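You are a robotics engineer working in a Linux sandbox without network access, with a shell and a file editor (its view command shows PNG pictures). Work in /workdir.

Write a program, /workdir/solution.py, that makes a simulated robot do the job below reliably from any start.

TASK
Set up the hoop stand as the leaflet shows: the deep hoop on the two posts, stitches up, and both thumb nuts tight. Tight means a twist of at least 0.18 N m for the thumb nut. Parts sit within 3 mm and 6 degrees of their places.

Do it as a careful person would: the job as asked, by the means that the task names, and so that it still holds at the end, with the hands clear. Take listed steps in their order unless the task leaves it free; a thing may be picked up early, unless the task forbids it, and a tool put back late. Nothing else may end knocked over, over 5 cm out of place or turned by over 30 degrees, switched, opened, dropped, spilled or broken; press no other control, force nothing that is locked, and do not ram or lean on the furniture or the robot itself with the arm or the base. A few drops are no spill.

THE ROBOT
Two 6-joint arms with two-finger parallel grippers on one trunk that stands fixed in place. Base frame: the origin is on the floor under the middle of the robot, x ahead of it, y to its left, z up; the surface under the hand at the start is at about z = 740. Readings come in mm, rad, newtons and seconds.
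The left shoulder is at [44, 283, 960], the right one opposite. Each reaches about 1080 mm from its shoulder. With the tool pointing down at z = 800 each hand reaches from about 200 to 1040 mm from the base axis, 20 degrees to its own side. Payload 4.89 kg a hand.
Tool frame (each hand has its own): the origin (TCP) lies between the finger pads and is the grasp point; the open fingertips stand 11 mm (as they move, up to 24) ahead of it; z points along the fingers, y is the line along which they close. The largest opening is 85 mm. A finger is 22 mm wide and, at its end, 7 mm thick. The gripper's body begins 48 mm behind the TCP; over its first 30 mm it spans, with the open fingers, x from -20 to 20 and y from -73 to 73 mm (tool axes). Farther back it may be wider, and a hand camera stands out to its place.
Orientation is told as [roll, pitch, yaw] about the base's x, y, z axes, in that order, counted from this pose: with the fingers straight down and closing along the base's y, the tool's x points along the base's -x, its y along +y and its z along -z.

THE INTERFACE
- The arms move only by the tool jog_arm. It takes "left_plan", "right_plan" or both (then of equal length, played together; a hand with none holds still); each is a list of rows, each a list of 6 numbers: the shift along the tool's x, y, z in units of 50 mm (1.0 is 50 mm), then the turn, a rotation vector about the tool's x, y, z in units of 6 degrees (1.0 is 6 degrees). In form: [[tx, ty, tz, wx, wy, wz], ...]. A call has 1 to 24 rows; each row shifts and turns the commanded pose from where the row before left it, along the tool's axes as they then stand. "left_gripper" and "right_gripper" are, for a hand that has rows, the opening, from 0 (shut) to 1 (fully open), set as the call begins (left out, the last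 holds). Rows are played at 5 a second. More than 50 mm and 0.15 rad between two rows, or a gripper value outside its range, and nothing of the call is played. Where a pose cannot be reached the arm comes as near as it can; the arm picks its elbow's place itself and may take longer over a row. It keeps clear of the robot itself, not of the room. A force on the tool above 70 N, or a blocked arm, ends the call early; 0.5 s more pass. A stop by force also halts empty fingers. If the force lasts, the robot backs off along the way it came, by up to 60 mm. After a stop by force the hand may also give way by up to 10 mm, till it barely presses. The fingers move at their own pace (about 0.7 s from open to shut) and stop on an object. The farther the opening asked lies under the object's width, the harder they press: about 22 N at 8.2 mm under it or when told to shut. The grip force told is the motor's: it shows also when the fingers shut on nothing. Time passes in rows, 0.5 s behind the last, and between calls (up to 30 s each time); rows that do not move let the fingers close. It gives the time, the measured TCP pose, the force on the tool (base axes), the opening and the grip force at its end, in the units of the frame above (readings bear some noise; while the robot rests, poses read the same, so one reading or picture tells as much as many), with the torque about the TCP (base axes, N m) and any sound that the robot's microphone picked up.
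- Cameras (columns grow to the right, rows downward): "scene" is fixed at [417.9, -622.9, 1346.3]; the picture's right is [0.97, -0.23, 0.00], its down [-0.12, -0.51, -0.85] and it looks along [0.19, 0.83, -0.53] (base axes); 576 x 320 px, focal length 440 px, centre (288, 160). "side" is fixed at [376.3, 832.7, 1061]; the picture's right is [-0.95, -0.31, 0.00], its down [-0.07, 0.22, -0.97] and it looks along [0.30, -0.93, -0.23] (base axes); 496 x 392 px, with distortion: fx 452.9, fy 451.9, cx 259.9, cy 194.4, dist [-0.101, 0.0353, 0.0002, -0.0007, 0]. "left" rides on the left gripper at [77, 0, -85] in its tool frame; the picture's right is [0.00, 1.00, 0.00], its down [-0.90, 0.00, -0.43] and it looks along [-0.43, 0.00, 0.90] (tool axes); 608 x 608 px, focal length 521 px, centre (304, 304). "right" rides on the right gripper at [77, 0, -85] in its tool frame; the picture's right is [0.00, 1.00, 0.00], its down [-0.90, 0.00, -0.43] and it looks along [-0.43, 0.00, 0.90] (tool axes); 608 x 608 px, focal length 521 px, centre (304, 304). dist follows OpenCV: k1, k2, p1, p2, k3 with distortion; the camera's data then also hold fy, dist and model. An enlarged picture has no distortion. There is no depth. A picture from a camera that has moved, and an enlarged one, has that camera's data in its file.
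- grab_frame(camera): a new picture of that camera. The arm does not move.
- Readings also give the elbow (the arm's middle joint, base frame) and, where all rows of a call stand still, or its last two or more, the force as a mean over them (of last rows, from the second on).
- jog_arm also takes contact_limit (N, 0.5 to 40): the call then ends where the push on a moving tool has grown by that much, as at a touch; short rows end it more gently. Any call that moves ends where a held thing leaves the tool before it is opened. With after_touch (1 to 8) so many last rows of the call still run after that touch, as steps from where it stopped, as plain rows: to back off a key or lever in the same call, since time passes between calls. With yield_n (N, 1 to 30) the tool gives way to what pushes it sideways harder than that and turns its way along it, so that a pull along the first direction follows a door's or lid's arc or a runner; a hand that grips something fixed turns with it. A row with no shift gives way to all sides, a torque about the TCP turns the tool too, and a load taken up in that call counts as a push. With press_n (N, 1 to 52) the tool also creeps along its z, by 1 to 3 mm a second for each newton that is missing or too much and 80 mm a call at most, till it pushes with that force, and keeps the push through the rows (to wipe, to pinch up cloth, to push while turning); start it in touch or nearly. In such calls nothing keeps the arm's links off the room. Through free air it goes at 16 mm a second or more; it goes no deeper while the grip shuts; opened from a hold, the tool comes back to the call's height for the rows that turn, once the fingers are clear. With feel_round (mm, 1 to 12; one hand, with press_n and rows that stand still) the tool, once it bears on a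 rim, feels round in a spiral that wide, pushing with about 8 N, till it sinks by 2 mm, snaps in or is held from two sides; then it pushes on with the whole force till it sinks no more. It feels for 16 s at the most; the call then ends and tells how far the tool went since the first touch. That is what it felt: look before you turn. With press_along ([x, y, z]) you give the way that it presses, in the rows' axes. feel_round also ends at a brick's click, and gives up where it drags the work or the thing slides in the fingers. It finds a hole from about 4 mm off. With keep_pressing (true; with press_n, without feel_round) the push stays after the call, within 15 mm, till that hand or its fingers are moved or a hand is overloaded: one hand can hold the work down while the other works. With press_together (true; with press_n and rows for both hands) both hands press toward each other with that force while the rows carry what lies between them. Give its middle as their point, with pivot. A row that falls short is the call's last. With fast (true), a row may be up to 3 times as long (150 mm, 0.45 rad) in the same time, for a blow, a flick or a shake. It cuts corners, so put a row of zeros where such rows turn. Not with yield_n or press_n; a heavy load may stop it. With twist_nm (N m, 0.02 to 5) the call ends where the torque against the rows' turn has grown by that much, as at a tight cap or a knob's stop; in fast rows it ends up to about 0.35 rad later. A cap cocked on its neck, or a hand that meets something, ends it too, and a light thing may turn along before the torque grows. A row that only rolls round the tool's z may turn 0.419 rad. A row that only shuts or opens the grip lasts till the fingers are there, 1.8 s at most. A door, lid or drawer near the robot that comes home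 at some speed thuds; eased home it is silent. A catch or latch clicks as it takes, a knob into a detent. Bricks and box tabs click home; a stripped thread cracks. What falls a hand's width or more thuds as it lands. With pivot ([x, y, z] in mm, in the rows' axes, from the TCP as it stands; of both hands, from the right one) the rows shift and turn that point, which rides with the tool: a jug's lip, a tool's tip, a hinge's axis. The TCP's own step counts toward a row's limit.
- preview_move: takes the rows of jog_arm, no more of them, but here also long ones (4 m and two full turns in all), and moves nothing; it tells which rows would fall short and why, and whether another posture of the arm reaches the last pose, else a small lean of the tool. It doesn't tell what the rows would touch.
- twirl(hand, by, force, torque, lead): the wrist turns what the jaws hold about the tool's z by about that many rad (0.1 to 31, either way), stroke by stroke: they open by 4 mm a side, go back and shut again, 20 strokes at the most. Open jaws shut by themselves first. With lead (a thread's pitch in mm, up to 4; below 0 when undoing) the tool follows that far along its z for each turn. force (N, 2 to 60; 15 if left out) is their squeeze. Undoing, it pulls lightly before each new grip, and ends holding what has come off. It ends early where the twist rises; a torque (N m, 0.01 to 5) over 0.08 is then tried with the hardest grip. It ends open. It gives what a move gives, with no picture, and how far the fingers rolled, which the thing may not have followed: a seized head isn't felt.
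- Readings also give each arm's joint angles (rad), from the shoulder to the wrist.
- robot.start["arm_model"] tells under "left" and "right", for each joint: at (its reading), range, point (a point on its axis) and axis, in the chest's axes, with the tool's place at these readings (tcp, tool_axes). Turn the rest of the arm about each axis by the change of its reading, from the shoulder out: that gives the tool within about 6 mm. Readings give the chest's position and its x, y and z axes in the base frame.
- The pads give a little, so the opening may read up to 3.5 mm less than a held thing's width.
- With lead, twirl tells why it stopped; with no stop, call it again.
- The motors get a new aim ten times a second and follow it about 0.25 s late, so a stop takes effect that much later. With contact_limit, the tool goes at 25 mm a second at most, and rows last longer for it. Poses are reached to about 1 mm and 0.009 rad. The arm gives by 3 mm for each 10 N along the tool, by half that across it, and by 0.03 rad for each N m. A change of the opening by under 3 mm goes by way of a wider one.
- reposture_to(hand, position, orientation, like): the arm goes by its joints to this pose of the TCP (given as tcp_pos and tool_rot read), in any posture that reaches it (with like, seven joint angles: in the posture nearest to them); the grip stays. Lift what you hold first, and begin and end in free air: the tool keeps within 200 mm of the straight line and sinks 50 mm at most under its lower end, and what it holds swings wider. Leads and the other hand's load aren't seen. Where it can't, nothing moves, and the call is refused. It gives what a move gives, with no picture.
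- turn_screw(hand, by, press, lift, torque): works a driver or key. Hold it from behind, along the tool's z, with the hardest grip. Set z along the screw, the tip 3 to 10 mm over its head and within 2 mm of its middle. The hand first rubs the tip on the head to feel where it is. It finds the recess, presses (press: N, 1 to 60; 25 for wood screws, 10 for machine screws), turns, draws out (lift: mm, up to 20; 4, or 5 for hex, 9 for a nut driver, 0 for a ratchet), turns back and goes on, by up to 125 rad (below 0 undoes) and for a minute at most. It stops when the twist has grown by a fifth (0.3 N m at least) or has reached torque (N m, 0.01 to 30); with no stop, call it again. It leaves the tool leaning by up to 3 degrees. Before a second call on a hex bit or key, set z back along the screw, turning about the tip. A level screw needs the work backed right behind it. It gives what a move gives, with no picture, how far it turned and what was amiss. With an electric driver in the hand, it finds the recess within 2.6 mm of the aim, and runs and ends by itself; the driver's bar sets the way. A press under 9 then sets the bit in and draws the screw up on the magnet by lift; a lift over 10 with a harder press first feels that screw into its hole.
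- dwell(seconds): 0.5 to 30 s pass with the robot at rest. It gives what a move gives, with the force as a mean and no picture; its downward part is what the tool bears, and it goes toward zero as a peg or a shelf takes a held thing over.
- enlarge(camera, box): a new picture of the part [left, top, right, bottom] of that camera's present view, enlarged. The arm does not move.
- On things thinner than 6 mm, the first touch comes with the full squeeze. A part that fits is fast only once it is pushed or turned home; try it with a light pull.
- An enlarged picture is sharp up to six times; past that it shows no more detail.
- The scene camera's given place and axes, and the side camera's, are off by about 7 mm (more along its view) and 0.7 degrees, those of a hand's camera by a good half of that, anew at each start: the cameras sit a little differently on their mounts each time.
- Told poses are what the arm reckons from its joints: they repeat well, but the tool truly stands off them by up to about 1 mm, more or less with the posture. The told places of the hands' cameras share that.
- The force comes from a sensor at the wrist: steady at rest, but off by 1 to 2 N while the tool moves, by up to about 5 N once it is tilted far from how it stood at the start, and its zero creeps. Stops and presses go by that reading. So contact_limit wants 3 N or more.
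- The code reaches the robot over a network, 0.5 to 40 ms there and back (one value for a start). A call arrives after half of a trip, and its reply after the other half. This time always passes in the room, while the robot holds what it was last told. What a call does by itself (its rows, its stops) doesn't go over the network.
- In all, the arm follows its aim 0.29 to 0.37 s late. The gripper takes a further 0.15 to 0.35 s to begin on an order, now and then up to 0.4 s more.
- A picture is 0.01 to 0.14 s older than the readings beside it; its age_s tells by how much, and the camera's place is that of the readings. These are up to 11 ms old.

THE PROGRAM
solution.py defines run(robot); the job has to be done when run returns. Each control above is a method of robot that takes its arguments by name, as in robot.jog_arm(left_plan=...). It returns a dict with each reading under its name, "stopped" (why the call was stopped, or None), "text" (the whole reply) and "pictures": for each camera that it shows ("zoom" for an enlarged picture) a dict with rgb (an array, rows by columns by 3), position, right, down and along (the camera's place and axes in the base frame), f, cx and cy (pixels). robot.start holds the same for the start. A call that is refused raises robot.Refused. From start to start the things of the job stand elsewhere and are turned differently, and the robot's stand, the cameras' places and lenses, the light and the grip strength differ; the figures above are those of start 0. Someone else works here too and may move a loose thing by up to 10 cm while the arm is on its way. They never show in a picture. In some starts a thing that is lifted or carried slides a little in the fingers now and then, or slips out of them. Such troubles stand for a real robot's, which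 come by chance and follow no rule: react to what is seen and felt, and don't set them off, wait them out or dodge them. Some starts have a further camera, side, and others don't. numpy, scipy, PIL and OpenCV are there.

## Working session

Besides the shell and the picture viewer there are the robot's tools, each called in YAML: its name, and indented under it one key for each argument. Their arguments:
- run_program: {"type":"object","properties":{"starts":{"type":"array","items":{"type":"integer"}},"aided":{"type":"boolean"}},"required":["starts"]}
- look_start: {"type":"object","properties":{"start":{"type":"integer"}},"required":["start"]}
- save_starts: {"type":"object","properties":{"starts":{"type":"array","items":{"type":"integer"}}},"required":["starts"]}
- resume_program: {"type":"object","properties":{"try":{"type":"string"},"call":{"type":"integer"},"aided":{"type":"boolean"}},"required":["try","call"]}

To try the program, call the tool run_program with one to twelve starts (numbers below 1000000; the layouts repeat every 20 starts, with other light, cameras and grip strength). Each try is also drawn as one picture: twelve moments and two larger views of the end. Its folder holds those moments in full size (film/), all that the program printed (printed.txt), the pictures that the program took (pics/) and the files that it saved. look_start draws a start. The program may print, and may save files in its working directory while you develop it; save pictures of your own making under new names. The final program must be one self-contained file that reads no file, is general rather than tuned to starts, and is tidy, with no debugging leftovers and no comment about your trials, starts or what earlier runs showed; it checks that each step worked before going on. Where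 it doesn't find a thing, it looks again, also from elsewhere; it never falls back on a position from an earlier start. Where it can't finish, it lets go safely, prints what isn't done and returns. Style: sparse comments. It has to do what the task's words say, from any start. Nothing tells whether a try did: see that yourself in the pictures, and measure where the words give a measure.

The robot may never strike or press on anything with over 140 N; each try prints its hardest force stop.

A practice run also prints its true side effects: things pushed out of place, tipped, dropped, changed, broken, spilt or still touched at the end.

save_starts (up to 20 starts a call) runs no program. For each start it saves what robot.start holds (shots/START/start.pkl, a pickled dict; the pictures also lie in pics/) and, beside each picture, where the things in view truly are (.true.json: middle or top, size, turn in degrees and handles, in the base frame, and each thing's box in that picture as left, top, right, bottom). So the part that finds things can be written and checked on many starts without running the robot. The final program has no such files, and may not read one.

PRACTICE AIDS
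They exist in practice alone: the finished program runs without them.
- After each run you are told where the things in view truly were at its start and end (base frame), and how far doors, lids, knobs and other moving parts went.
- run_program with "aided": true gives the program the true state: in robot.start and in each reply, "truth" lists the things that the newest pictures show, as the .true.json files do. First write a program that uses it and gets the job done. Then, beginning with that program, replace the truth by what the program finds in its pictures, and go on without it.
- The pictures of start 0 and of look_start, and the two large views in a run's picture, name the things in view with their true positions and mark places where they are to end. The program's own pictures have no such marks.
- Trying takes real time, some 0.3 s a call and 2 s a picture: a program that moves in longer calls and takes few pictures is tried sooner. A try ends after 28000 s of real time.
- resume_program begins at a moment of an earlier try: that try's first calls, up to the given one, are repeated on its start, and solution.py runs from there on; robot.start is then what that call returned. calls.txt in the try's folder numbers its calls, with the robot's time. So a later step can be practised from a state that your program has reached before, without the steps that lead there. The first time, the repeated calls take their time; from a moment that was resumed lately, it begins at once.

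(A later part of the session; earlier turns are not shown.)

run_program:
  starts: [0,2,3,4,5,6,7,8,9,10]
  aided: true

```text
start 0: the program ran to its end; ended at 62 s after 44 calls; force stops 0; side effects: none; picture: runs/010_start0/film.png
truly, at the start (base frame, mm): hoop stand base middle [733.0, 15.0, 755.0], turned -86.0 degrees; square post middle [575.0, 118.0, 803.0], turned -90.0 degrees; square post middle [575.0, 62.0, 803.0], turned -90.0 degrees; deep embroidery hoop middle [663.0, 236.0, 748.0], turned -10.0 degrees; thumb nut middle [629.0, 21.0, 747.0], turned 81.0 degrees; thumb nut middle [639.0, -48.0, 747.0], turned 84.0 degrees; bearing ring middle [565.0, -310.0, 745.0], turned -90.0 degrees; notched arm middle [690.0, -227.0, 750.0], turned 180.0 degrees; notched arm middle [690.0, -169.0, 750.0], turned -180.0 degrees; bearing ring middle [565.0, -380.0, 745.0], turned -90.0 degrees; swift knob middle [565.0, -453.0, 752.0], turned -90.0 degrees; swift foot middle [735.0, -395.0, 789.0], turned -90.0 degrees; red tape gun middle [714.0, 452.0, 769.0], turned 10.0 degrees
truly, at the end (base frame, mm): hoop stand base middle [733.0, 15.0, 755.0], turned -86.0 degrees; square post middle [575.0, 118.0, 803.0], turned -90.0 degrees; square post middle [575.0, 62.0, 803.0], turned -90.0 degrees; deep embroidery hoop middle [663.0, 236.0, 748.0], turned -10.0 degrees; thumb nut middle [629.0, 21.0, 747.0], turned 81.0 degrees; thumb nut middle [639.0, -48.0, 747.0], turned 84.0 degrees; swift peg middle [585.0, -575.0, 786.0], turned -90.0 degrees; swift knob middle [565.0, -453.0, 752.0], turned -90.0 degrees; swift peg middle [635.0, -575.0, 786.0], turned -90.0 degrees; bearing ring middle [565.0, -380.0, 745.0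], turned -90.0 degrees; bearing ring middle [565.0, -310.0, 745.0], turned -90.0 degrees; swift peg middle [685.0, -575.0, 786.0], turned -90.0 degrees; swift peg middle [735.0, -575.0, 786.0], turned -90.0 degrees; red tape gun middle [714.0, 452.0, 769.0], turned 10.0 degrees; swift foot middle [735.0, -395.0, 789.0], turned -90.0 degrees
truly, parts that move: brown carton back bottom flap turns from 90 (shut) to 0 (open) degrees: 0 at the start, 0 to 0 on the way, 0 at the end; brown carton back wall turns from 90 (shut) to 0 (open) degrees: 178 at the start, 178 to 178 on the way, 178 at the end; brown carton right wall turns from 90 (shut) to 0 (open) degrees: 2 at the start, 2 to 2 on the way, 2 at the end

start 2: the program ran to its end; ended at 64 s after 44 calls; force stops 0; side effects: none; picture: runs/010_start2/film.png
truly, at the start (base frame, mm): hoop stand base middle [700.0, 54.0, 755.0], turned 80.0 degrees; square post middle [475.0, 168.0, 803.0], turned -90.0 degrees; square post middle [475.0, 112.0, 803.0], turned -90.0 degrees; deep embroidery hoop middle [571.0, 317.0, 748.0], turned 0.0 degrees; thumb nut middle [547.0, 125.0, 747.0], turned -138.0 degrees; thumb nut middle [604.0, 127.0, 747.0], turned 27.0 degrees; notched arm middle [590.0, -119.0, 750.0], turned -180.0 degrees; notched arm middle [590.0, -177.0, 750.0], turned 180.0 degrees; bearing ring middle [465.0, -260.0, 745.0], turned -90.0 degrees; red tape gun middle [614.0, 502.0, 769.0], turned 10.0 degrees; bearing ring middle [465.0, -330.0, 745.0], turned -90.0 degrees; swift foot middle [635.0, -345.0, 789.0], turned -90.0 degrees; swift knob middle [465.0, -403.0, 752.0], turned -90.0 degrees; hoop stand leaflet middle [884.0, 170.0, 873.0], turned -90.0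 degrees; skein swift leaflet middle [884.0, -325.0, 873.0], turned -90.0 degrees
truly, at the end (base frame, mm): hoop stand base middle [700.0, 54.0, 755.0], turned 80.0 degrees; square post middle [475.0, 168.0, 803.0], turned -90.0 degrees; square post middle [475.0, 112.0, 803.0], turned -90.0 degrees; deep embroidery hoop middle [571.0, 317.0, 748.0], turned 0.0 degrees; thumb nut middle [547.0, 125.0, 747.0], turned -138.0 degrees; thumb nut middle [604.0, 127.0, 747.0], turned 27.0 degrees; swift peg middle [485.0, -525.0, 786.0], turned -90.0 degrees; swift peg middle [535.0, -525.0, 786.0], turned -90.0 degrees; swift peg middle [585.0, -525.0, 786.0], turned -90.0 degrees; swift knob middle [465.0, -403.0, 752.0], turned -90.0 degrees; swift peg middle [635.0, -525.0, 786.0], turned -90.0 degrees; bearing ring middle [465.0, -330.0, 745.0], turned -90.0 degrees; red tape gun middle [614.0, 502.0, 769.0], turned 10.0 degrees; bearing ring middle [465.0, -260.0, 745.0], turned -90.0 degrees; brown carton back bottom flap middle [486.0, 710.0, 751.0], turned to 0.0 degrees (shut 90.0, open 0.0); swift foot middle [635.0, -345.0, 789.0], turned -90.0 degrees
truly, parts that move: brown carton back wall turns from 90 (shut) to 0 (open) degrees: 178 at the start, 178 to 178 on the way, 178 at the end; brown carton right wall turns from 90 (shut) to 0 (open) degrees: 2 at the start, 2 to 2 on the way, 2 at the end; brown carton back bottom flap turns from 90 (shut) to 0 (open) degrees: 0 at the start, 0 to 0 on the way, 0 at the end; brown carton back top flap turns from 90 (shut) to 0 (open) degrees: 0 at the start, 0 to 0 on the way, 0 at the end

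start 3: the program ran to its end; ended at 64 s after 44 calls; force stops 0; side effects: none; picture: runs/010_start3/film.png
truly, at the start (base frame, mm): hoop stand base middle [622.0, -40.0, 755.0], turned 44.0 degrees; square post middle [475.0, 18.0, 803.0], turned -90.0 degrees; square post middle [475.0, -38.0, 803.0], turned -90.0 degrees; deep embroidery hoop middle [632.0, 167.0, 748.0], turned -3.0 degrees; thumb nut middle [461.0, -151.0, 747.0], turned 8.0 degrees; thumb nut middle [440.0, 133.0, 747.0], turned 75.0 degrees; notched arm middle [590.0, -327.0, 750.0], turned 180.0 degrees; swift foot middle [635.0, -495.0, 789.0], turned -90.0 degrees; notched arm middle [590.0, -269.0, 750.0], turned -180.0 degrees; bearing ring middle [465.0, -410.0, 745.0], turned -90.0 degrees; skein swift leaflet middle [884.0, -475.0, 873.0], turned -90.0 degrees; bearing ring middle [465.0, -480.0, 745.0], turned -90.0 degrees; red tape gun middle [614.0, 352.0, 769.0], turned 10.0 degrees; swift knob middle [465.0, -553.0, 752.0], turned -90.0 degrees; swift peg middle [635.0, -675.0, 786.0], turned -90.0 degrees; swift peg middle [585.0, -675.0, 786.0], turned -90.0 degrees
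truly, at the end (base frame, mm): hoop stand base middle [622.0, -40.0, 755.0], turned 44.0 degrees; square post middle [475.0, 18.0, 803.0], turned -90.0 degrees; square post middle [475.0, -38.0, 803.0], turned -90.0 degrees; deep embroidery hoop middle [632.0, 167.0, 748.0], turned -3.0 degrees; thumb nut middle [461.0, -151.0, 747.0], turned 8.0 degrees; thumb nut middle [440.0, 133.0, 747.0], turned 75.0 degrees; bearing ring middle [465.0, -480.0, 745.0], turned -90.0 degrees; swift knob middle [465.0, -553.0, 752.0], turned -90.0 degrees; bearing ring middle [465.0, -410.0, 745.0], turned -90.0 degrees; brown carton back bottom flap middle [486.0, 560.0, 751.0], turned to 0.0 degrees (shut 90.0, open 0.0); swift peg middle [485.0, -675.0, 786.0], turned -90.0 degrees; swift peg middle [535.0, -675.0, 786.0], turned -90.0 degrees; brown carton right wall middle [570.0, 530.0, 744.0], turned to 2.0 degrees (shut 90.0, open 0.0); brown carton back wall middle [570.0, 560.0, 751.0], turned to 178.0 degrees (shut 90.0, open 0.0); swift peg middle [585.0, -675.0, 786.0], turned -90.0 degrees; swift foot middle [635.0, -495.0, 789.0], turned -90.0 degrees
truly, parts that move: brown carton back bottom flap turns from 90 (shut) to 0 (open) degrees: 0 at the start, 0 to 0 on the way, 0 at the end; brown carton right wall turns from 90 (shut) to 0 (open) degrees: 2 at the start, 2 to 2 on the way, 2 at the end; brown carton back wall turns from 90 (shut) to 0 (open) degrees: 178 at the start, 178 to 178 on the way, 178 at the end; brown carton back top flap turns from 90 (shut) to 0 (open) degrees: 0 at the start, 0 to 0 on the way, 0 at the end; brown carton front bottom flap turns from 90 (shut) to 0 (open) degrees: 0 at the start, 0 to 0 on the way, 0 at the end; brown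 carton left bottom flap turns from 90 (shut) to 0 (open) degrees: 0 at the start, 0 to 0 on the way, 0 at the end; brown carton left wall turns from 90 (shut) to 0 (open) degrees: 2 at the start, 2 to 2 on the way, 2 at the end; brown carton left top flap turns from 90 (shut) to 0 (open) degrees: 0 at the start, 0 to 0 on the way, 0 at the end

start 4: the program ran to its end; ended at 62 s after 44 calls; force stops 0; side effects: none; picture: runs/010_start4/film.png
truly, at the start (base frame, mm): hoop stand base middle [601.0, -12.0, 755.0], turned 49.0 degrees; square post middle [425.0, 118.0, 803.0], turned -90.0 degrees; square post middle [425.0, 62.0, 803.0], turned -90.0 degrees; deep embroidery hoop middle [582.0, 206.0, 748.0], turned 3.0 degrees; thumb nut middle [436.0, -120.0, 747.0], turned 18.0 degrees; thumb nut middle [393.0, -16.0, 747.0], turned -129.0 degrees; red tape gun middle [564.0, 452.0, 769.0], turned 10.0 degrees; skein swift leaflet middle [834.0, -375.0, 873.0], turned -90.0 degrees; hoop stand leaflet middle [834.0, 120.0, 873.0], turned -90.0 degrees; swift foot middle [585.0, -395.0, 789.0], turned -90.0 degrees; notched arm middle [540.0, -227.0, 750.0], turned 180.0 degrees; notched arm middle [540.0, -169.0, 750.0], turned -180.0 degrees; brown carton right wall middle [520.0, 630.0, 744.0], turned to 2.0 degrees (shut 90.0, open 0.0); brown carton back top flap middle [604.0, 660.0, 751.0], turned to 0.0 degrees (shut 90.0, open 0.0); brown carton back wall middle [520.0, 660.0, 751.0], turned to 178.0 degrees (shut 90.0, open 0.0); brown carton right bottom flap middle [440.0, 630.0, 744.0], turned to -0.0 degrees (shut 90.0, open 0.0)
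truly, at the end (base frame, mm): hoop stand base middle [601.0, -12.0, 755.0], turned 49.0 degrees; square post middle [425.0, 118.0, 803.0], turned -90.0 degrees; square post middle [425.0, 62.0, 803.0], turned -90.0 degrees; deep embroidery hoop middle [582.0, 206.0, 748.0], turned 3.0 degrees; thumb nut middle [436.0, -120.0, 747.0], turned 18.0 degrees; thumb nut middle [393.0, -16.0, 747.0], turned -129.0 degrees; swift peg middle [435.0, -575.0, 786.0], turned -90.0 degrees; swift peg middle [485.0, -575.0, 786.0], turned -90.0 degrees; swift peg middle [535.0, -575.0, 786.0], turned -90.0 degrees; swift knob middle [415.0, -453.0, 752.0], turned -90.0 degrees; swift peg middle [585.0, -575.0, 786.0], turned -90.0 degrees; bearing ring middle [415.0, -380.0, 745.0], turned -90.0 degrees; red tape gun middle [564.0, 452.0, 769.0], turned 10.0 degrees; brown carton right bottom flap middle [440.0, 630.0, 744.0], turned to -0.0 degrees (shut 90.0, open 0.0); swift foot middle [585.0, -395.0, 789.0], turned -90.0 degrees; bearing ring middle [415.0, -310.0, 745.0], turned -90.0 degrees
truly, parts that move: brown carton right wall turns from 90 (shut) to 0 (open) degrees: 2 at the start, 2 to 2 on the way, 2 at the end; brown carton back top flap turns from 90 (shut) to 0 (open) degrees: 0 at the start, 0 to 0 on the way, 0 at the end; brown carton back wall turns from 90 (shut) to 0 (open) degrees: 178 at the start, 178 to 178 on the way, 178 at the end; brown carton right bottom flap turns from 90 (shut) to 0 (open) degrees: -0 at the start, -0 to -0 on the way, -0 at the end; brown carton back bottom flap turns from 90 (shut) to 0 (open) degrees: 0 at the start, 0 to 0 on the way, 0 at the end; brown carton front bottom flap turns from 90 (shut) to 0 (open) degrees: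 0 at the start, 0 to 0 on the way, 0 at the end

start 5: the program ran to its end; ended at 64 s after 44 calls; force stops 0; side effects: none; picture: runs/010_start5/film.png
truly, at the start (base frame, mm): hoop stand base middle [788.0, -66.0, 755.0], turned -92.0 degrees; square post middle [575.0, 68.0, 803.0], turned -90.0 degrees; square post middle [575.0, 12.0, 803.0], turned -90.0 degrees; deep embroidery hoop middle [631.0, 202.0, 748.0], turned 6.0 degrees; thumb nut middle [589.0, -94.0, 747.0], turned 61.0 degrees; thumb nut middle [650.0, 26.0, 747.0], turned -20.0 degrees; bearing ring middle [565.0, -360.0, 745.0], turned -90.0 degrees; notched arm middle [690.0, -277.0, 750.0], turned -180.0 degrees; bearing ring middle [565.0, -430.0, 745.0], turned -90.0 degrees; notched arm middle [690.0, -219.0, 750.0], turned -180.0 degrees; swift foot middle [735.0, -445.0, 789.0], turned -90.0 degrees; swift knob middle [565.0, -503.0, 752.0], turned -90.0 degrees; red tape gun middle [714.0, 402.0, 769.0], turned 10.0 degrees; skein swift leaflet middle [984.0, -425.0, 873.0], turned -90.0 degrees
truly, at the end (base frame, mm): hoop stand base middle [788.0, -66.0, 755.0], turned -92.0 degrees; square post middle [575.0, 68.0, 803.0], turned -90.0 degrees; square post middle [575.0, 12.0, 803.0], turned -90.0 degrees; deep embroidery hoop middle [631.0, 202.0, 748.0], turned 6.0 degrees; thumb nut middle [589.0, -94.0, 747.0], turned 61.0 degrees; thumb nut middle [650.0, 26.0, 747.0], turned -20.0 degrees; swift knob middle [565.0, -503.0, 752.0], turned -90.0 degrees; swift peg middle [585.0, -625.0, 786.0], turned -90.0 degrees; bearing ring middle [565.0, -430.0, 745.0], turned -90.0 degrees; bearing ring middle [565.0, -360.0, 745.0], turned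 -90.0 degrees; brown carton right bottom flap middle [590.0, 580.0, 744.0], turned to -0.0 degrees (shut 90.0, open 0.0); swift peg middle [635.0, -625.0, 786.0], turned -90.0 degrees; brown carton back bottom flap middle [586.0, 610.0, 751.0], turned to 0.0 degrees (shut 90.0, open 0.0); swift peg middle [685.0, -625.0, 786.0], turned -90.0 degrees; brown carton back wall middle [670.0, 610.0, 751.0], turned to 178.0 degrees (shut 90.0, open 0.0); red tape gun middle [714.0, 402.0, 769.0], turned 10.0 degrees
truly, parts that move: brown carton right wall turns from 90 (shut) to 0 (open) degrees: 2 at the start, 2 to 2 on the way, 2 at the end; brown carton right bottom flap turns from 90 (shut) to 0 (open) degrees: -0 at the start, -0 to -0 on the way, -0 at the end; brown carton right top flap turns from 90 (shut) to 0 (open) degrees: -0 at the start, -0 to -0 on the way, -0 at the end; brown carton back wall turns from 90 (shut) to 0 (open) degrees: 178 at the start, 178 to 178 on the way, 178 at the end; brown carton back bottom flap turns from 90 (shut) to 0 (open) degrees: 0 at the start, 0 to 0 on the way, 0 at the end; brown carton back top flap turns from 90 (shut) to 0 (open) degrees: 0 at the start, 0 to 0 on the way, 0 at the end; brown carton front bottom flap turns from 90 (shut) to 0 (open) degrees: 0 at the start, 0 to 0 on the way, 0 at the end

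start 6: the program ran to its end; ended at 65 s after 45 calls; force stops 0; side effects: none; picture: runs/010_start6/film.png
truly, at the start (base frame, mm): hoop stand base middle [804.0, -18.0, 755.0], turned 82.0 degrees; square post middle [575.0, 118.0, 803.0], turned -90.0 degrees; square post middle [575.0, 62.0, 803.0], turned -90.0 degrees; deep embroidery hoop middle [745.0, 241.0, 748.0], turned -90.0 degrees; thumb nut middle [649.0, 17.0, 747.0], turned -137.0 degrees; thumb nut middle [615.0, 248.0, 747.0], turned -154.0 degrees; bearing ring middle [565.0, -310.0, 745.0], turned -90.0 degrees; notched arm middle [690.0, -169.0, 750.0], turned -180.0 degrees; notched arm middle [690.0, -227.0, 750.0], turned 180.0 degrees; bearing ring middle [565.0, -380.0, 745.0], turned -90.0 degrees; swift knob middle [565.0, -453.0, 752.0], turned -90.0 degrees; swift foot middle [735.0, -395.0, 789.0], turned -90.0 degrees; red tape gun middle [714.0, 452.0, 769.0], turned 10.0 degrees
truly, at the end (base frame, mm): hoop stand base middle [804.0, -18.0, 755.0], turned 82.0 degrees; square post middle [575.0, 118.0, 803.0], turned -90.0 degrees; square post middle [575.0, 62.0, 803.0], turned -90.0 degrees; deep embroidery hoop middle [745.0, 241.0, 748.0], turned -90.0 degrees; thumb nut middle [649.0, 17.0, 747.0], turned -137.0 degrees; thumb nut middle [615.0, 248.0, 747.0], turned -154.0 degrees; swift peg middle [585.0, -575.0, 786.0], turned -90.0 degrees; swift knob middle [565.0, -453.0, 752.0], turned -90.0 degrees; swift peg middle [635.0, -575.0, 786.0], turned -90.0 degrees; bearing ring middle [565.0, -380.0, 745.0], turned -90.0 degrees; bearing ring middle [565.0, -310.0, 745.0], turned -90.0 degrees; swift peg middle [685.0, -575.0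, 786.0], turned -90.0 degrees; brown carton right bottom flap middle [590.0, 630.0, 744.0], turned to -0.0 degrees (shut 90.0, open 0.0); brown carton back bottom flap middle [586.0, 660.0, 751.0], turned to 0.0 degrees (shut 90.0, open 0.0); swift peg middle [735.0, -575.0, 786.0], turned -90.0 degrees; brown carton right wall middle [670.0, 630.0, 744.0], turned to 2.0 degrees (shut 90.0, open 0.0)
truly, parts that move: brown carton right wall turns from 90 (shut) to 0 (open) degrees: 2 at the start, 2 to 2 on the way, 2 at the end; brown carton back top flap turns from 90 (shut) to 0 (open) degrees: 0 at the start, 0 to 0 on the way, 0 at the end; brown carton back wall turns from 90 (shut) to 0 (open) degrees: 178 at the start, 178 to 178 on the way, 178 at the end; brown carton right bottom flap turns from 90 (shut) to 0 (open) degrees: -0 at the start, -0 to -0 on the way, -0 at the end; brown carton back bottom flap turns from 90 (shut) to 0 (open) degrees: 0 at the start, 0 to 0 on the way, 0 at the end

start 7: the program ran to its end; ended at 65 s after 44 calls; force stops 0; side effects: none; picture: runs/010_start7/film.png
truly, at the start (base frame, mm): hoop stand base middle [692.0, -129.0, 755.0], turned -31.0 degrees; square post middle [525.0, 18.0, 803.0], turned -90.0 degrees; square post middle [525.0, -38.0, 803.0], turned -90.0 degrees; deep embroidery hoop middle [642.0, 147.0, 748.0], turned -19.0 degrees; thumb nut middle [588.0, 13.0, 747.0], turned -16.0 degrees; thumb nut middle [526.0, -101.0, 747.0], turned -92.0 degrees; notched arm middle [640.0, -327.0, 750.0], turned -180.0 degrees; notched arm middle [640.0, -269.0, 750.0], turned -180.0 degrees; red tape gun middle [664.0, 352.0, 769.0], turned 10.0 degrees; swift foot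 middle [685.0, -495.0, 789.0], turned -90.0 degrees; skein swift leaflet middle [934.0, -475.0, 873.0], turned -90.0 degrees; hoop stand leaflet middle [934.0, 20.0, 873.0], turned -90.0 degrees; bearing ring middle [515.0, -410.0, 745.0], turned -90.0 degrees; bearing ring middle [515.0, -480.0, 745.0], turned -90.0 degrees; swift knob middle [515.0, -553.0, 752.0], turned -90.0 degrees; swift peg middle [685.0, -675.0, 786.0], turned -90.0 degrees
truly, at the end (base frame, mm): hoop stand base middle [692.0, -129.0, 755.0], turned -31.0 degrees; square post middle [525.0, 18.0, 803.0], turned -90.0 degrees; square post middle [525.0, -38.0, 803.0], turned -90.0 degrees; deep embroidery hoop middle [642.0, 147.0, 748.0], turned -19.0 degrees; thumb nut middle [588.0, 13.0, 747.0], turned -16.0 degrees; thumb nut middle [526.0, -101.0, 747.0], turned -92.0 degrees; bearing ring middle [515.0, -480.0, 745.0], turned -90.0 degrees; swift knob middle [515.0, -553.0, 752.0], turned -90.0 degrees; bearing ring middle [515.0, -410.0, 745.0], turned -90.0 degrees; brown carton back bottom flap middle [536.0, 560.0, 751.0], turned to 0.0 degrees (shut 90.0, open 0.0); brown carton right bottom flap middle [540.0, 530.0, 744.0], turned to -0.0 degrees (shut 90.0, open 0.0); swift peg middle [535.0, -675.0, 786.0], turned -90.0 degrees; swift peg middle [585.0, -675.0, 786.0], turned -90.0 degrees; brown carton right wall middle [620.0, 530.0, 744.0], turned to 2.0 degrees (shut 90.0, open 0.0); brown carton back wall middle [620.0, 560.0, 751.0], turned to 178.0 degrees (shut 90.0, open 0.0); swift peg middle [635.0, -675.0, 786.0], turned -90.0 degrees
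truly, parts that move: brown carton right top flap turns from 90 (shut) to 0 (open) degrees: -0 at the start, -0 to -0 on the way, -0 at the end; brown carton right wall turns from 90 (shut) to 0 (open) degrees: 2 at the start, 2 to 2 on the way, 2 at the end; brown carton back bottom flap turns from 90 (shut) to 0 (open) degrees: 0 at the start, 0 to 0 on the way, 0 at the end; brown carton right bottom flap turns from 90 (shut) to 0 (open) degrees: -0 at the start, -0 to -0 on the way, -0 at the end; brown carton back wall turns from 90 (shut) to 0 (open) degrees: 178 at the start, 178 to 178 on the way, 178 at the end; brown carton left bottom flap turns from 90 (shut) to 0 (open) degrees: 0 at the start, 0 to 0 on the way, 0 at the end; brown carton back top flap turns from 90 (shut) to 0 (open) degrees: 0 at the start, 0 to 0 on the way, 0 at the end; brown carton front bottom flap turns from 90 (shut) to 0 (open) degrees: 0 at the start, 0 to 0 on the way, 0 at the end

start 8: the program ran to its end; ended at 63 s after 44 calls; force stops 0; side effects: none; picture: runs/010_start8/film.png
truly, at the start (base frame, mm): hoop stand base middle [640.0, -57.0, 755.0], turned -98.0 degrees; square post middle [525.0, 18.0, 803.0], turned -90.0 degrees; square post middle [525.0, -38.0, 803.0], turned -90.0 degrees; deep embroidery hoop middle [626.0, 163.0, 748.0], turned 5.0 degrees; thumb nut middle [499.0, -172.0, 747.0], turned -156.0 degrees; thumb nut middle [464.0, -3.0, 747.0], turned -179.0 degrees; notched arm middle [640.0, -327.0, 750.0], turned -180.0 degrees; bearing ring middle [515.0, -410.0, 745.0], turned -90.0 degrees; notched arm middle [640.0, -269.0, 750.0], turned -180.0 degrees; bearing ring middle [515.0, -480.0, 745.0], turned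 -90.0 degrees; swift foot middle [685.0, -495.0, 789.0], turned -90.0 degrees; swift knob middle [515.0, -553.0, 752.0], turned -90.0 degrees; red tape gun middle [664.0, 352.0, 769.0], turned 10.0 degrees; swift peg middle [585.0, -675.0, 786.0], turned -90.0 degrees; swift peg middle [535.0, -675.0, 786.0], turned -90.0 degrees; swift peg middle [635.0, -675.0, 786.0], turned -90.0 degrees
truly, at the end (base frame, mm): hoop stand base middle [640.0, -57.0, 755.0], turned -98.0 degrees; square post middle [525.0, 18.0, 803.0], turned -90.0 degrees; square post middle [525.0, -38.0, 803.0], turned -90.0 degrees; deep embroidery hoop middle [626.0, 163.0, 748.0], turned 5.0 degrees; thumb nut middle [499.0, -172.0, 747.0], turned -156.0 degrees; thumb nut middle [464.0, -3.0, 747.0], turned -179.0 degrees; bearing ring middle [515.0, -480.0, 745.0], turned -90.0 degrees; swift knob middle [515.0, -553.0, 752.0], turned -90.0 degrees; bearing ring middle [515.0, -410.0, 745.0], turned -90.0 degrees; brown carton back bottom flap middle [536.0, 560.0, 751.0], turned to 0.0 degrees (shut 90.0, open 0.0); brown carton right bottom flap middle [540.0, 530.0, 744.0], turned to -0.0 degrees (shut 90.0, open 0.0); swift peg middle [535.0, -675.0, 786.0], turned -90.0 degrees; swift peg middle [585.0, -675.0, 786.0], turned -90.0 degrees; brown carton right wall middle [620.0, 530.0, 744.0], turned to 2.0 degrees (shut 90.0, open 0.0); brown carton back wall middle [620.0, 560.0, 751.0], turned to 178.0 degrees (shut 90.0, open 0.0); swift foot middle [685.0, -495.0, 789.0], turned -90.0 degrees
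truly, parts that move: brown carton right wall turns from 90 (shut) to 0 (open) degrees: 2 at the start, 2 to 2 on the way, 2 at the end; brown carton right top flap turns from 90 (shut) to 0 (open) degrees: -0 at the start, -0 to -0 on the way, -0 at the end; brown carton right bottom flap turns from 90 (shut) to 0 (open) degrees: -0 at the start, -0 to -0 on the way, -0 at the end; brown carton back bottom flap turns from 90 (shut) to 0 (open) degrees: 0 at the start, 0 to 0 on the way, 0 at the end; brown carton back wall turns from 90 (shut) to 0 (open) degrees: 178 at the start, 178 to 178 on the way, 178 at the end; brown carton front bottom flap turns from 90 (shut) to 0 (open) degrees: 0 at the start, 0 to 0 on the way, 0 at the end; brown carton left bottom flap turns from 90 (shut) to 0 (open) degrees: 0 at the start, 0 to 0 on the way, 0 at the end; brown carton back top flap turns from 90 (shut) to 0 (open) degrees: 0 at the start, 0 to 0 on the way, 0 at the end

start 9: the program ran to its end; ended at 62 s after 44 calls; force stops 0; side effects: none; picture: runs/010_start9/film.png
truly, at the start (base frame, mm): hoop stand base middle [525.0, -53.0, 755.0], turned 17.0 degrees; square post middle [425.0, 118.0, 803.0], turned -90.0 degrees; square post middle [425.0, 62.0, 803.0], turned -90.0 degrees; deep embroidery hoop middle [563.0, 221.0, 748.0], turned -7.0 degrees; thumb nut middle [551.0, 76.0, 747.0], turned 67.0 degrees; thumb nut middle [683.0, 6.0, 747.0], turned 40.0 degrees; notched arm middle [540.0, -227.0, 750.0], turned 180.0 degrees; notched arm middle [540.0, -169.0, 750.0], turned -180.0 degrees; red tape gun middle [564.0, 452.0, 769.0], turned 10.0 degrees; bearing ring middle [415.0, -310.0, 745.0], turned -90.0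 degrees; swift foot middle [585.0, -395.0, 789.0], turned -90.0 degrees; bearing ring middle [415.0, -380.0, 745.0], turned -90.0 degrees; hoop stand leaflet middle [819.0, 111.0, 873.0], turned -90.0 degrees; swift knob middle [415.0, -453.0, 752.0], turned -90.0 degrees; skein swift leaflet middle [834.0, -375.0, 873.0], turned -90.0 degrees
truly, at the end (base frame, mm): hoop stand base middle [525.0, -53.0, 755.0], turned 17.0 degrees; square post middle [425.0, 118.0, 803.0], turned -90.0 degrees; square post middle [425.0, 62.0, 803.0], turned -90.0 degrees; deep embroidery hoop middle [563.0, 221.0, 748.0], turned -7.0 degrees; thumb nut middle [551.0, 76.0, 747.0], turned 67.0 degrees; thumb nut middle [683.0, 6.0, 747.0], turned 40.0 degrees; swift peg middle [435.0, -575.0, 786.0], turned -90.0 degrees; swift peg middle [485.0, -575.0, 786.0], turned -90.0 degrees; swift peg middle [535.0, -575.0, 786.0], turned -90.0 degrees; swift knob middle [415.0, -453.0, 752.0], turned -90.0 degrees; swift peg middle [585.0, -575.0, 786.0], turned -90.0 degrees; bearing ring middle [415.0, -380.0, 745.0], turned -90.0 degrees; red tape gun middle [564.0, 452.0, 769.0], turned 10.0 degrees; brown carton right bottom flap middle [440.0, 630.0, 744.0], turned to -0.0 degrees (shut 90.0, open 0.0); swift foot middle [585.0, -395.0, 789.0], turned -90.0 degrees; brown carton back bottom flap middle [436.0, 660.0, 751.0], turned to 0.0 degrees (shut 90.0, open 0.0)
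truly, parts that move: brown carton right bottom flap turns from 90 (shut) to 0 (open) degrees: -0 at the start, -0 to -0 on the way, -0 at the end; brown carton back bottom flap turns from 90 (shut) to 0 (open) degrees: 0 at the start, 0 to 0 on the way, 0 at the end; brown carton right wall turns from 90 (shut) to 0 (open) degrees: 2 at the start, 2 to 2 on the way, 2 at the end; brown carton back wall turns from 90 (shut) to 0 (open) degrees: 178 at the start, 178 to 178 on the way, 178 at the end; brown carton back top flap turns from 90 (shut) to 0 (open) degrees: 0 at the start, 0 to 0 on the way, 0 at the end

start 10: the program ran to its end; ended at 66 s after 44 calls; force stops 0; side effects: none; picture: runs/010_start10/film.png
truly, at the start (base frame, mm): hoop stand base middle [707.0, -86.0, 755.0], turned 84.0 degrees; square post middle [525.0, 18.0, 803.0], turned -90.0 degrees; square post middle [525.0, -38.0, 803.0], turned -90.0 degrees; deep embroidery hoop middle [656.0, 151.0, 748.0], turned 6.0 degrees; thumb nut middle [533.0, -111.0, 747.0], turned 11.0 degrees; thumb nut middle [504.0, 95.0, 747.0], turned 68.0 degrees; red tape gun middle [664.0, 352.0, 769.0], turned 10.0 degrees; bearing ring middle [515.0, -410.0, 745.0], turned -90.0 degrees; notched arm middle [640.0, -327.0, 750.0], turned -180.0 degrees; notched arm middle [640.0, -269.0, 750.0], turned -180.0 degrees; bearing ring middle [515.0, -480.0, 745.0], turned -90.0 degrees; swift foot middle [685.0, -495.0, 789.0], turned -90.0 degrees; swift knob middle [515.0, -553.0, 752.0], turned -90.0 degrees; hoop stand leaflet middle [913.0, 27.0, 873.0], turned -89.0 degrees; swift peg middle [535.0, -675.0, 786.0], turned -90.0 degrees; swift peg middle [585.0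, -675.0, 786.0], turned -90.0 degrees
truly, at the end (base frame, mm): hoop stand base middle [707.0, -86.0, 755.0], turned 84.0 degrees; square post middle [525.0, 18.0, 803.0], turned -90.0 degrees; square post middle [525.0, -38.0, 803.0], turned -90.0 degrees; deep embroidery hoop middle [656.0, 151.0, 748.0], turned 6.0 degrees; thumb nut middle [533.0, -111.0, 747.0], turned 11.0 degrees; thumb nut middle [504.0, 95.0, 747.0], turned 68.0 degrees; bearing ring middle [515.0, -480.0, 745.0], turned -90.0 degrees; swift knob middle [515.0, -553.0, 752.0], turned -90.0 degrees; bearing ring middle [515.0, -410.0, 745.0], turned -90.0 degrees; brown carton back bottom flap middle [536.0, 560.0, 751.0], turned to 0.0 degrees (shut 90.0, open 0.0); swift peg middle [535.0, -675.0, 786.0], turned -90.0 degrees; swift peg middle [585.0, -675.0, 786.0], turned -90.0 degrees; brown carton back wall middle [620.0, 560.0, 751.0], turned to 178.0 degrees (shut 90.0, open 0.0); swift peg middle [635.0, -675.0, 786.0], turned -90.0 degrees; swift foot middle [685.0, -495.0, 789.0], turned -90.0 degrees; notched arm middle [640.0, -327.0, 750.0], turned -180.0 degrees
truly, parts that move: brown carton right top flap turns from 90 (shut) to 0 (open) degrees: -0 at the start, -0 to -0 on the way, -0 at the end; brown carton back bottom flap turns from 90 (shut) to 0 (open) degrees: 0 at the start, 0 to 0 on the way, 0 at the end; brown carton back wall turns from 90 (shut) to 0 (open) degrees: 178 at the start, 178 to 178 on the way, 178 at the end; brown carton left bottom flap turns from 90 (shut) to 0 (open) degrees: 0 at the start, 0 to 0 on the way, 0 at the end; brown carton back top flap turns from 90 (shut) to 0 (open) degrees: 0 at the start, 0 to 0 on the way, 0 at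 the end; brown carton left wall turns from 90 (shut) to 0 (open) degrees: 2 at the start, 2 to 2 on the way, 2 at the end
```

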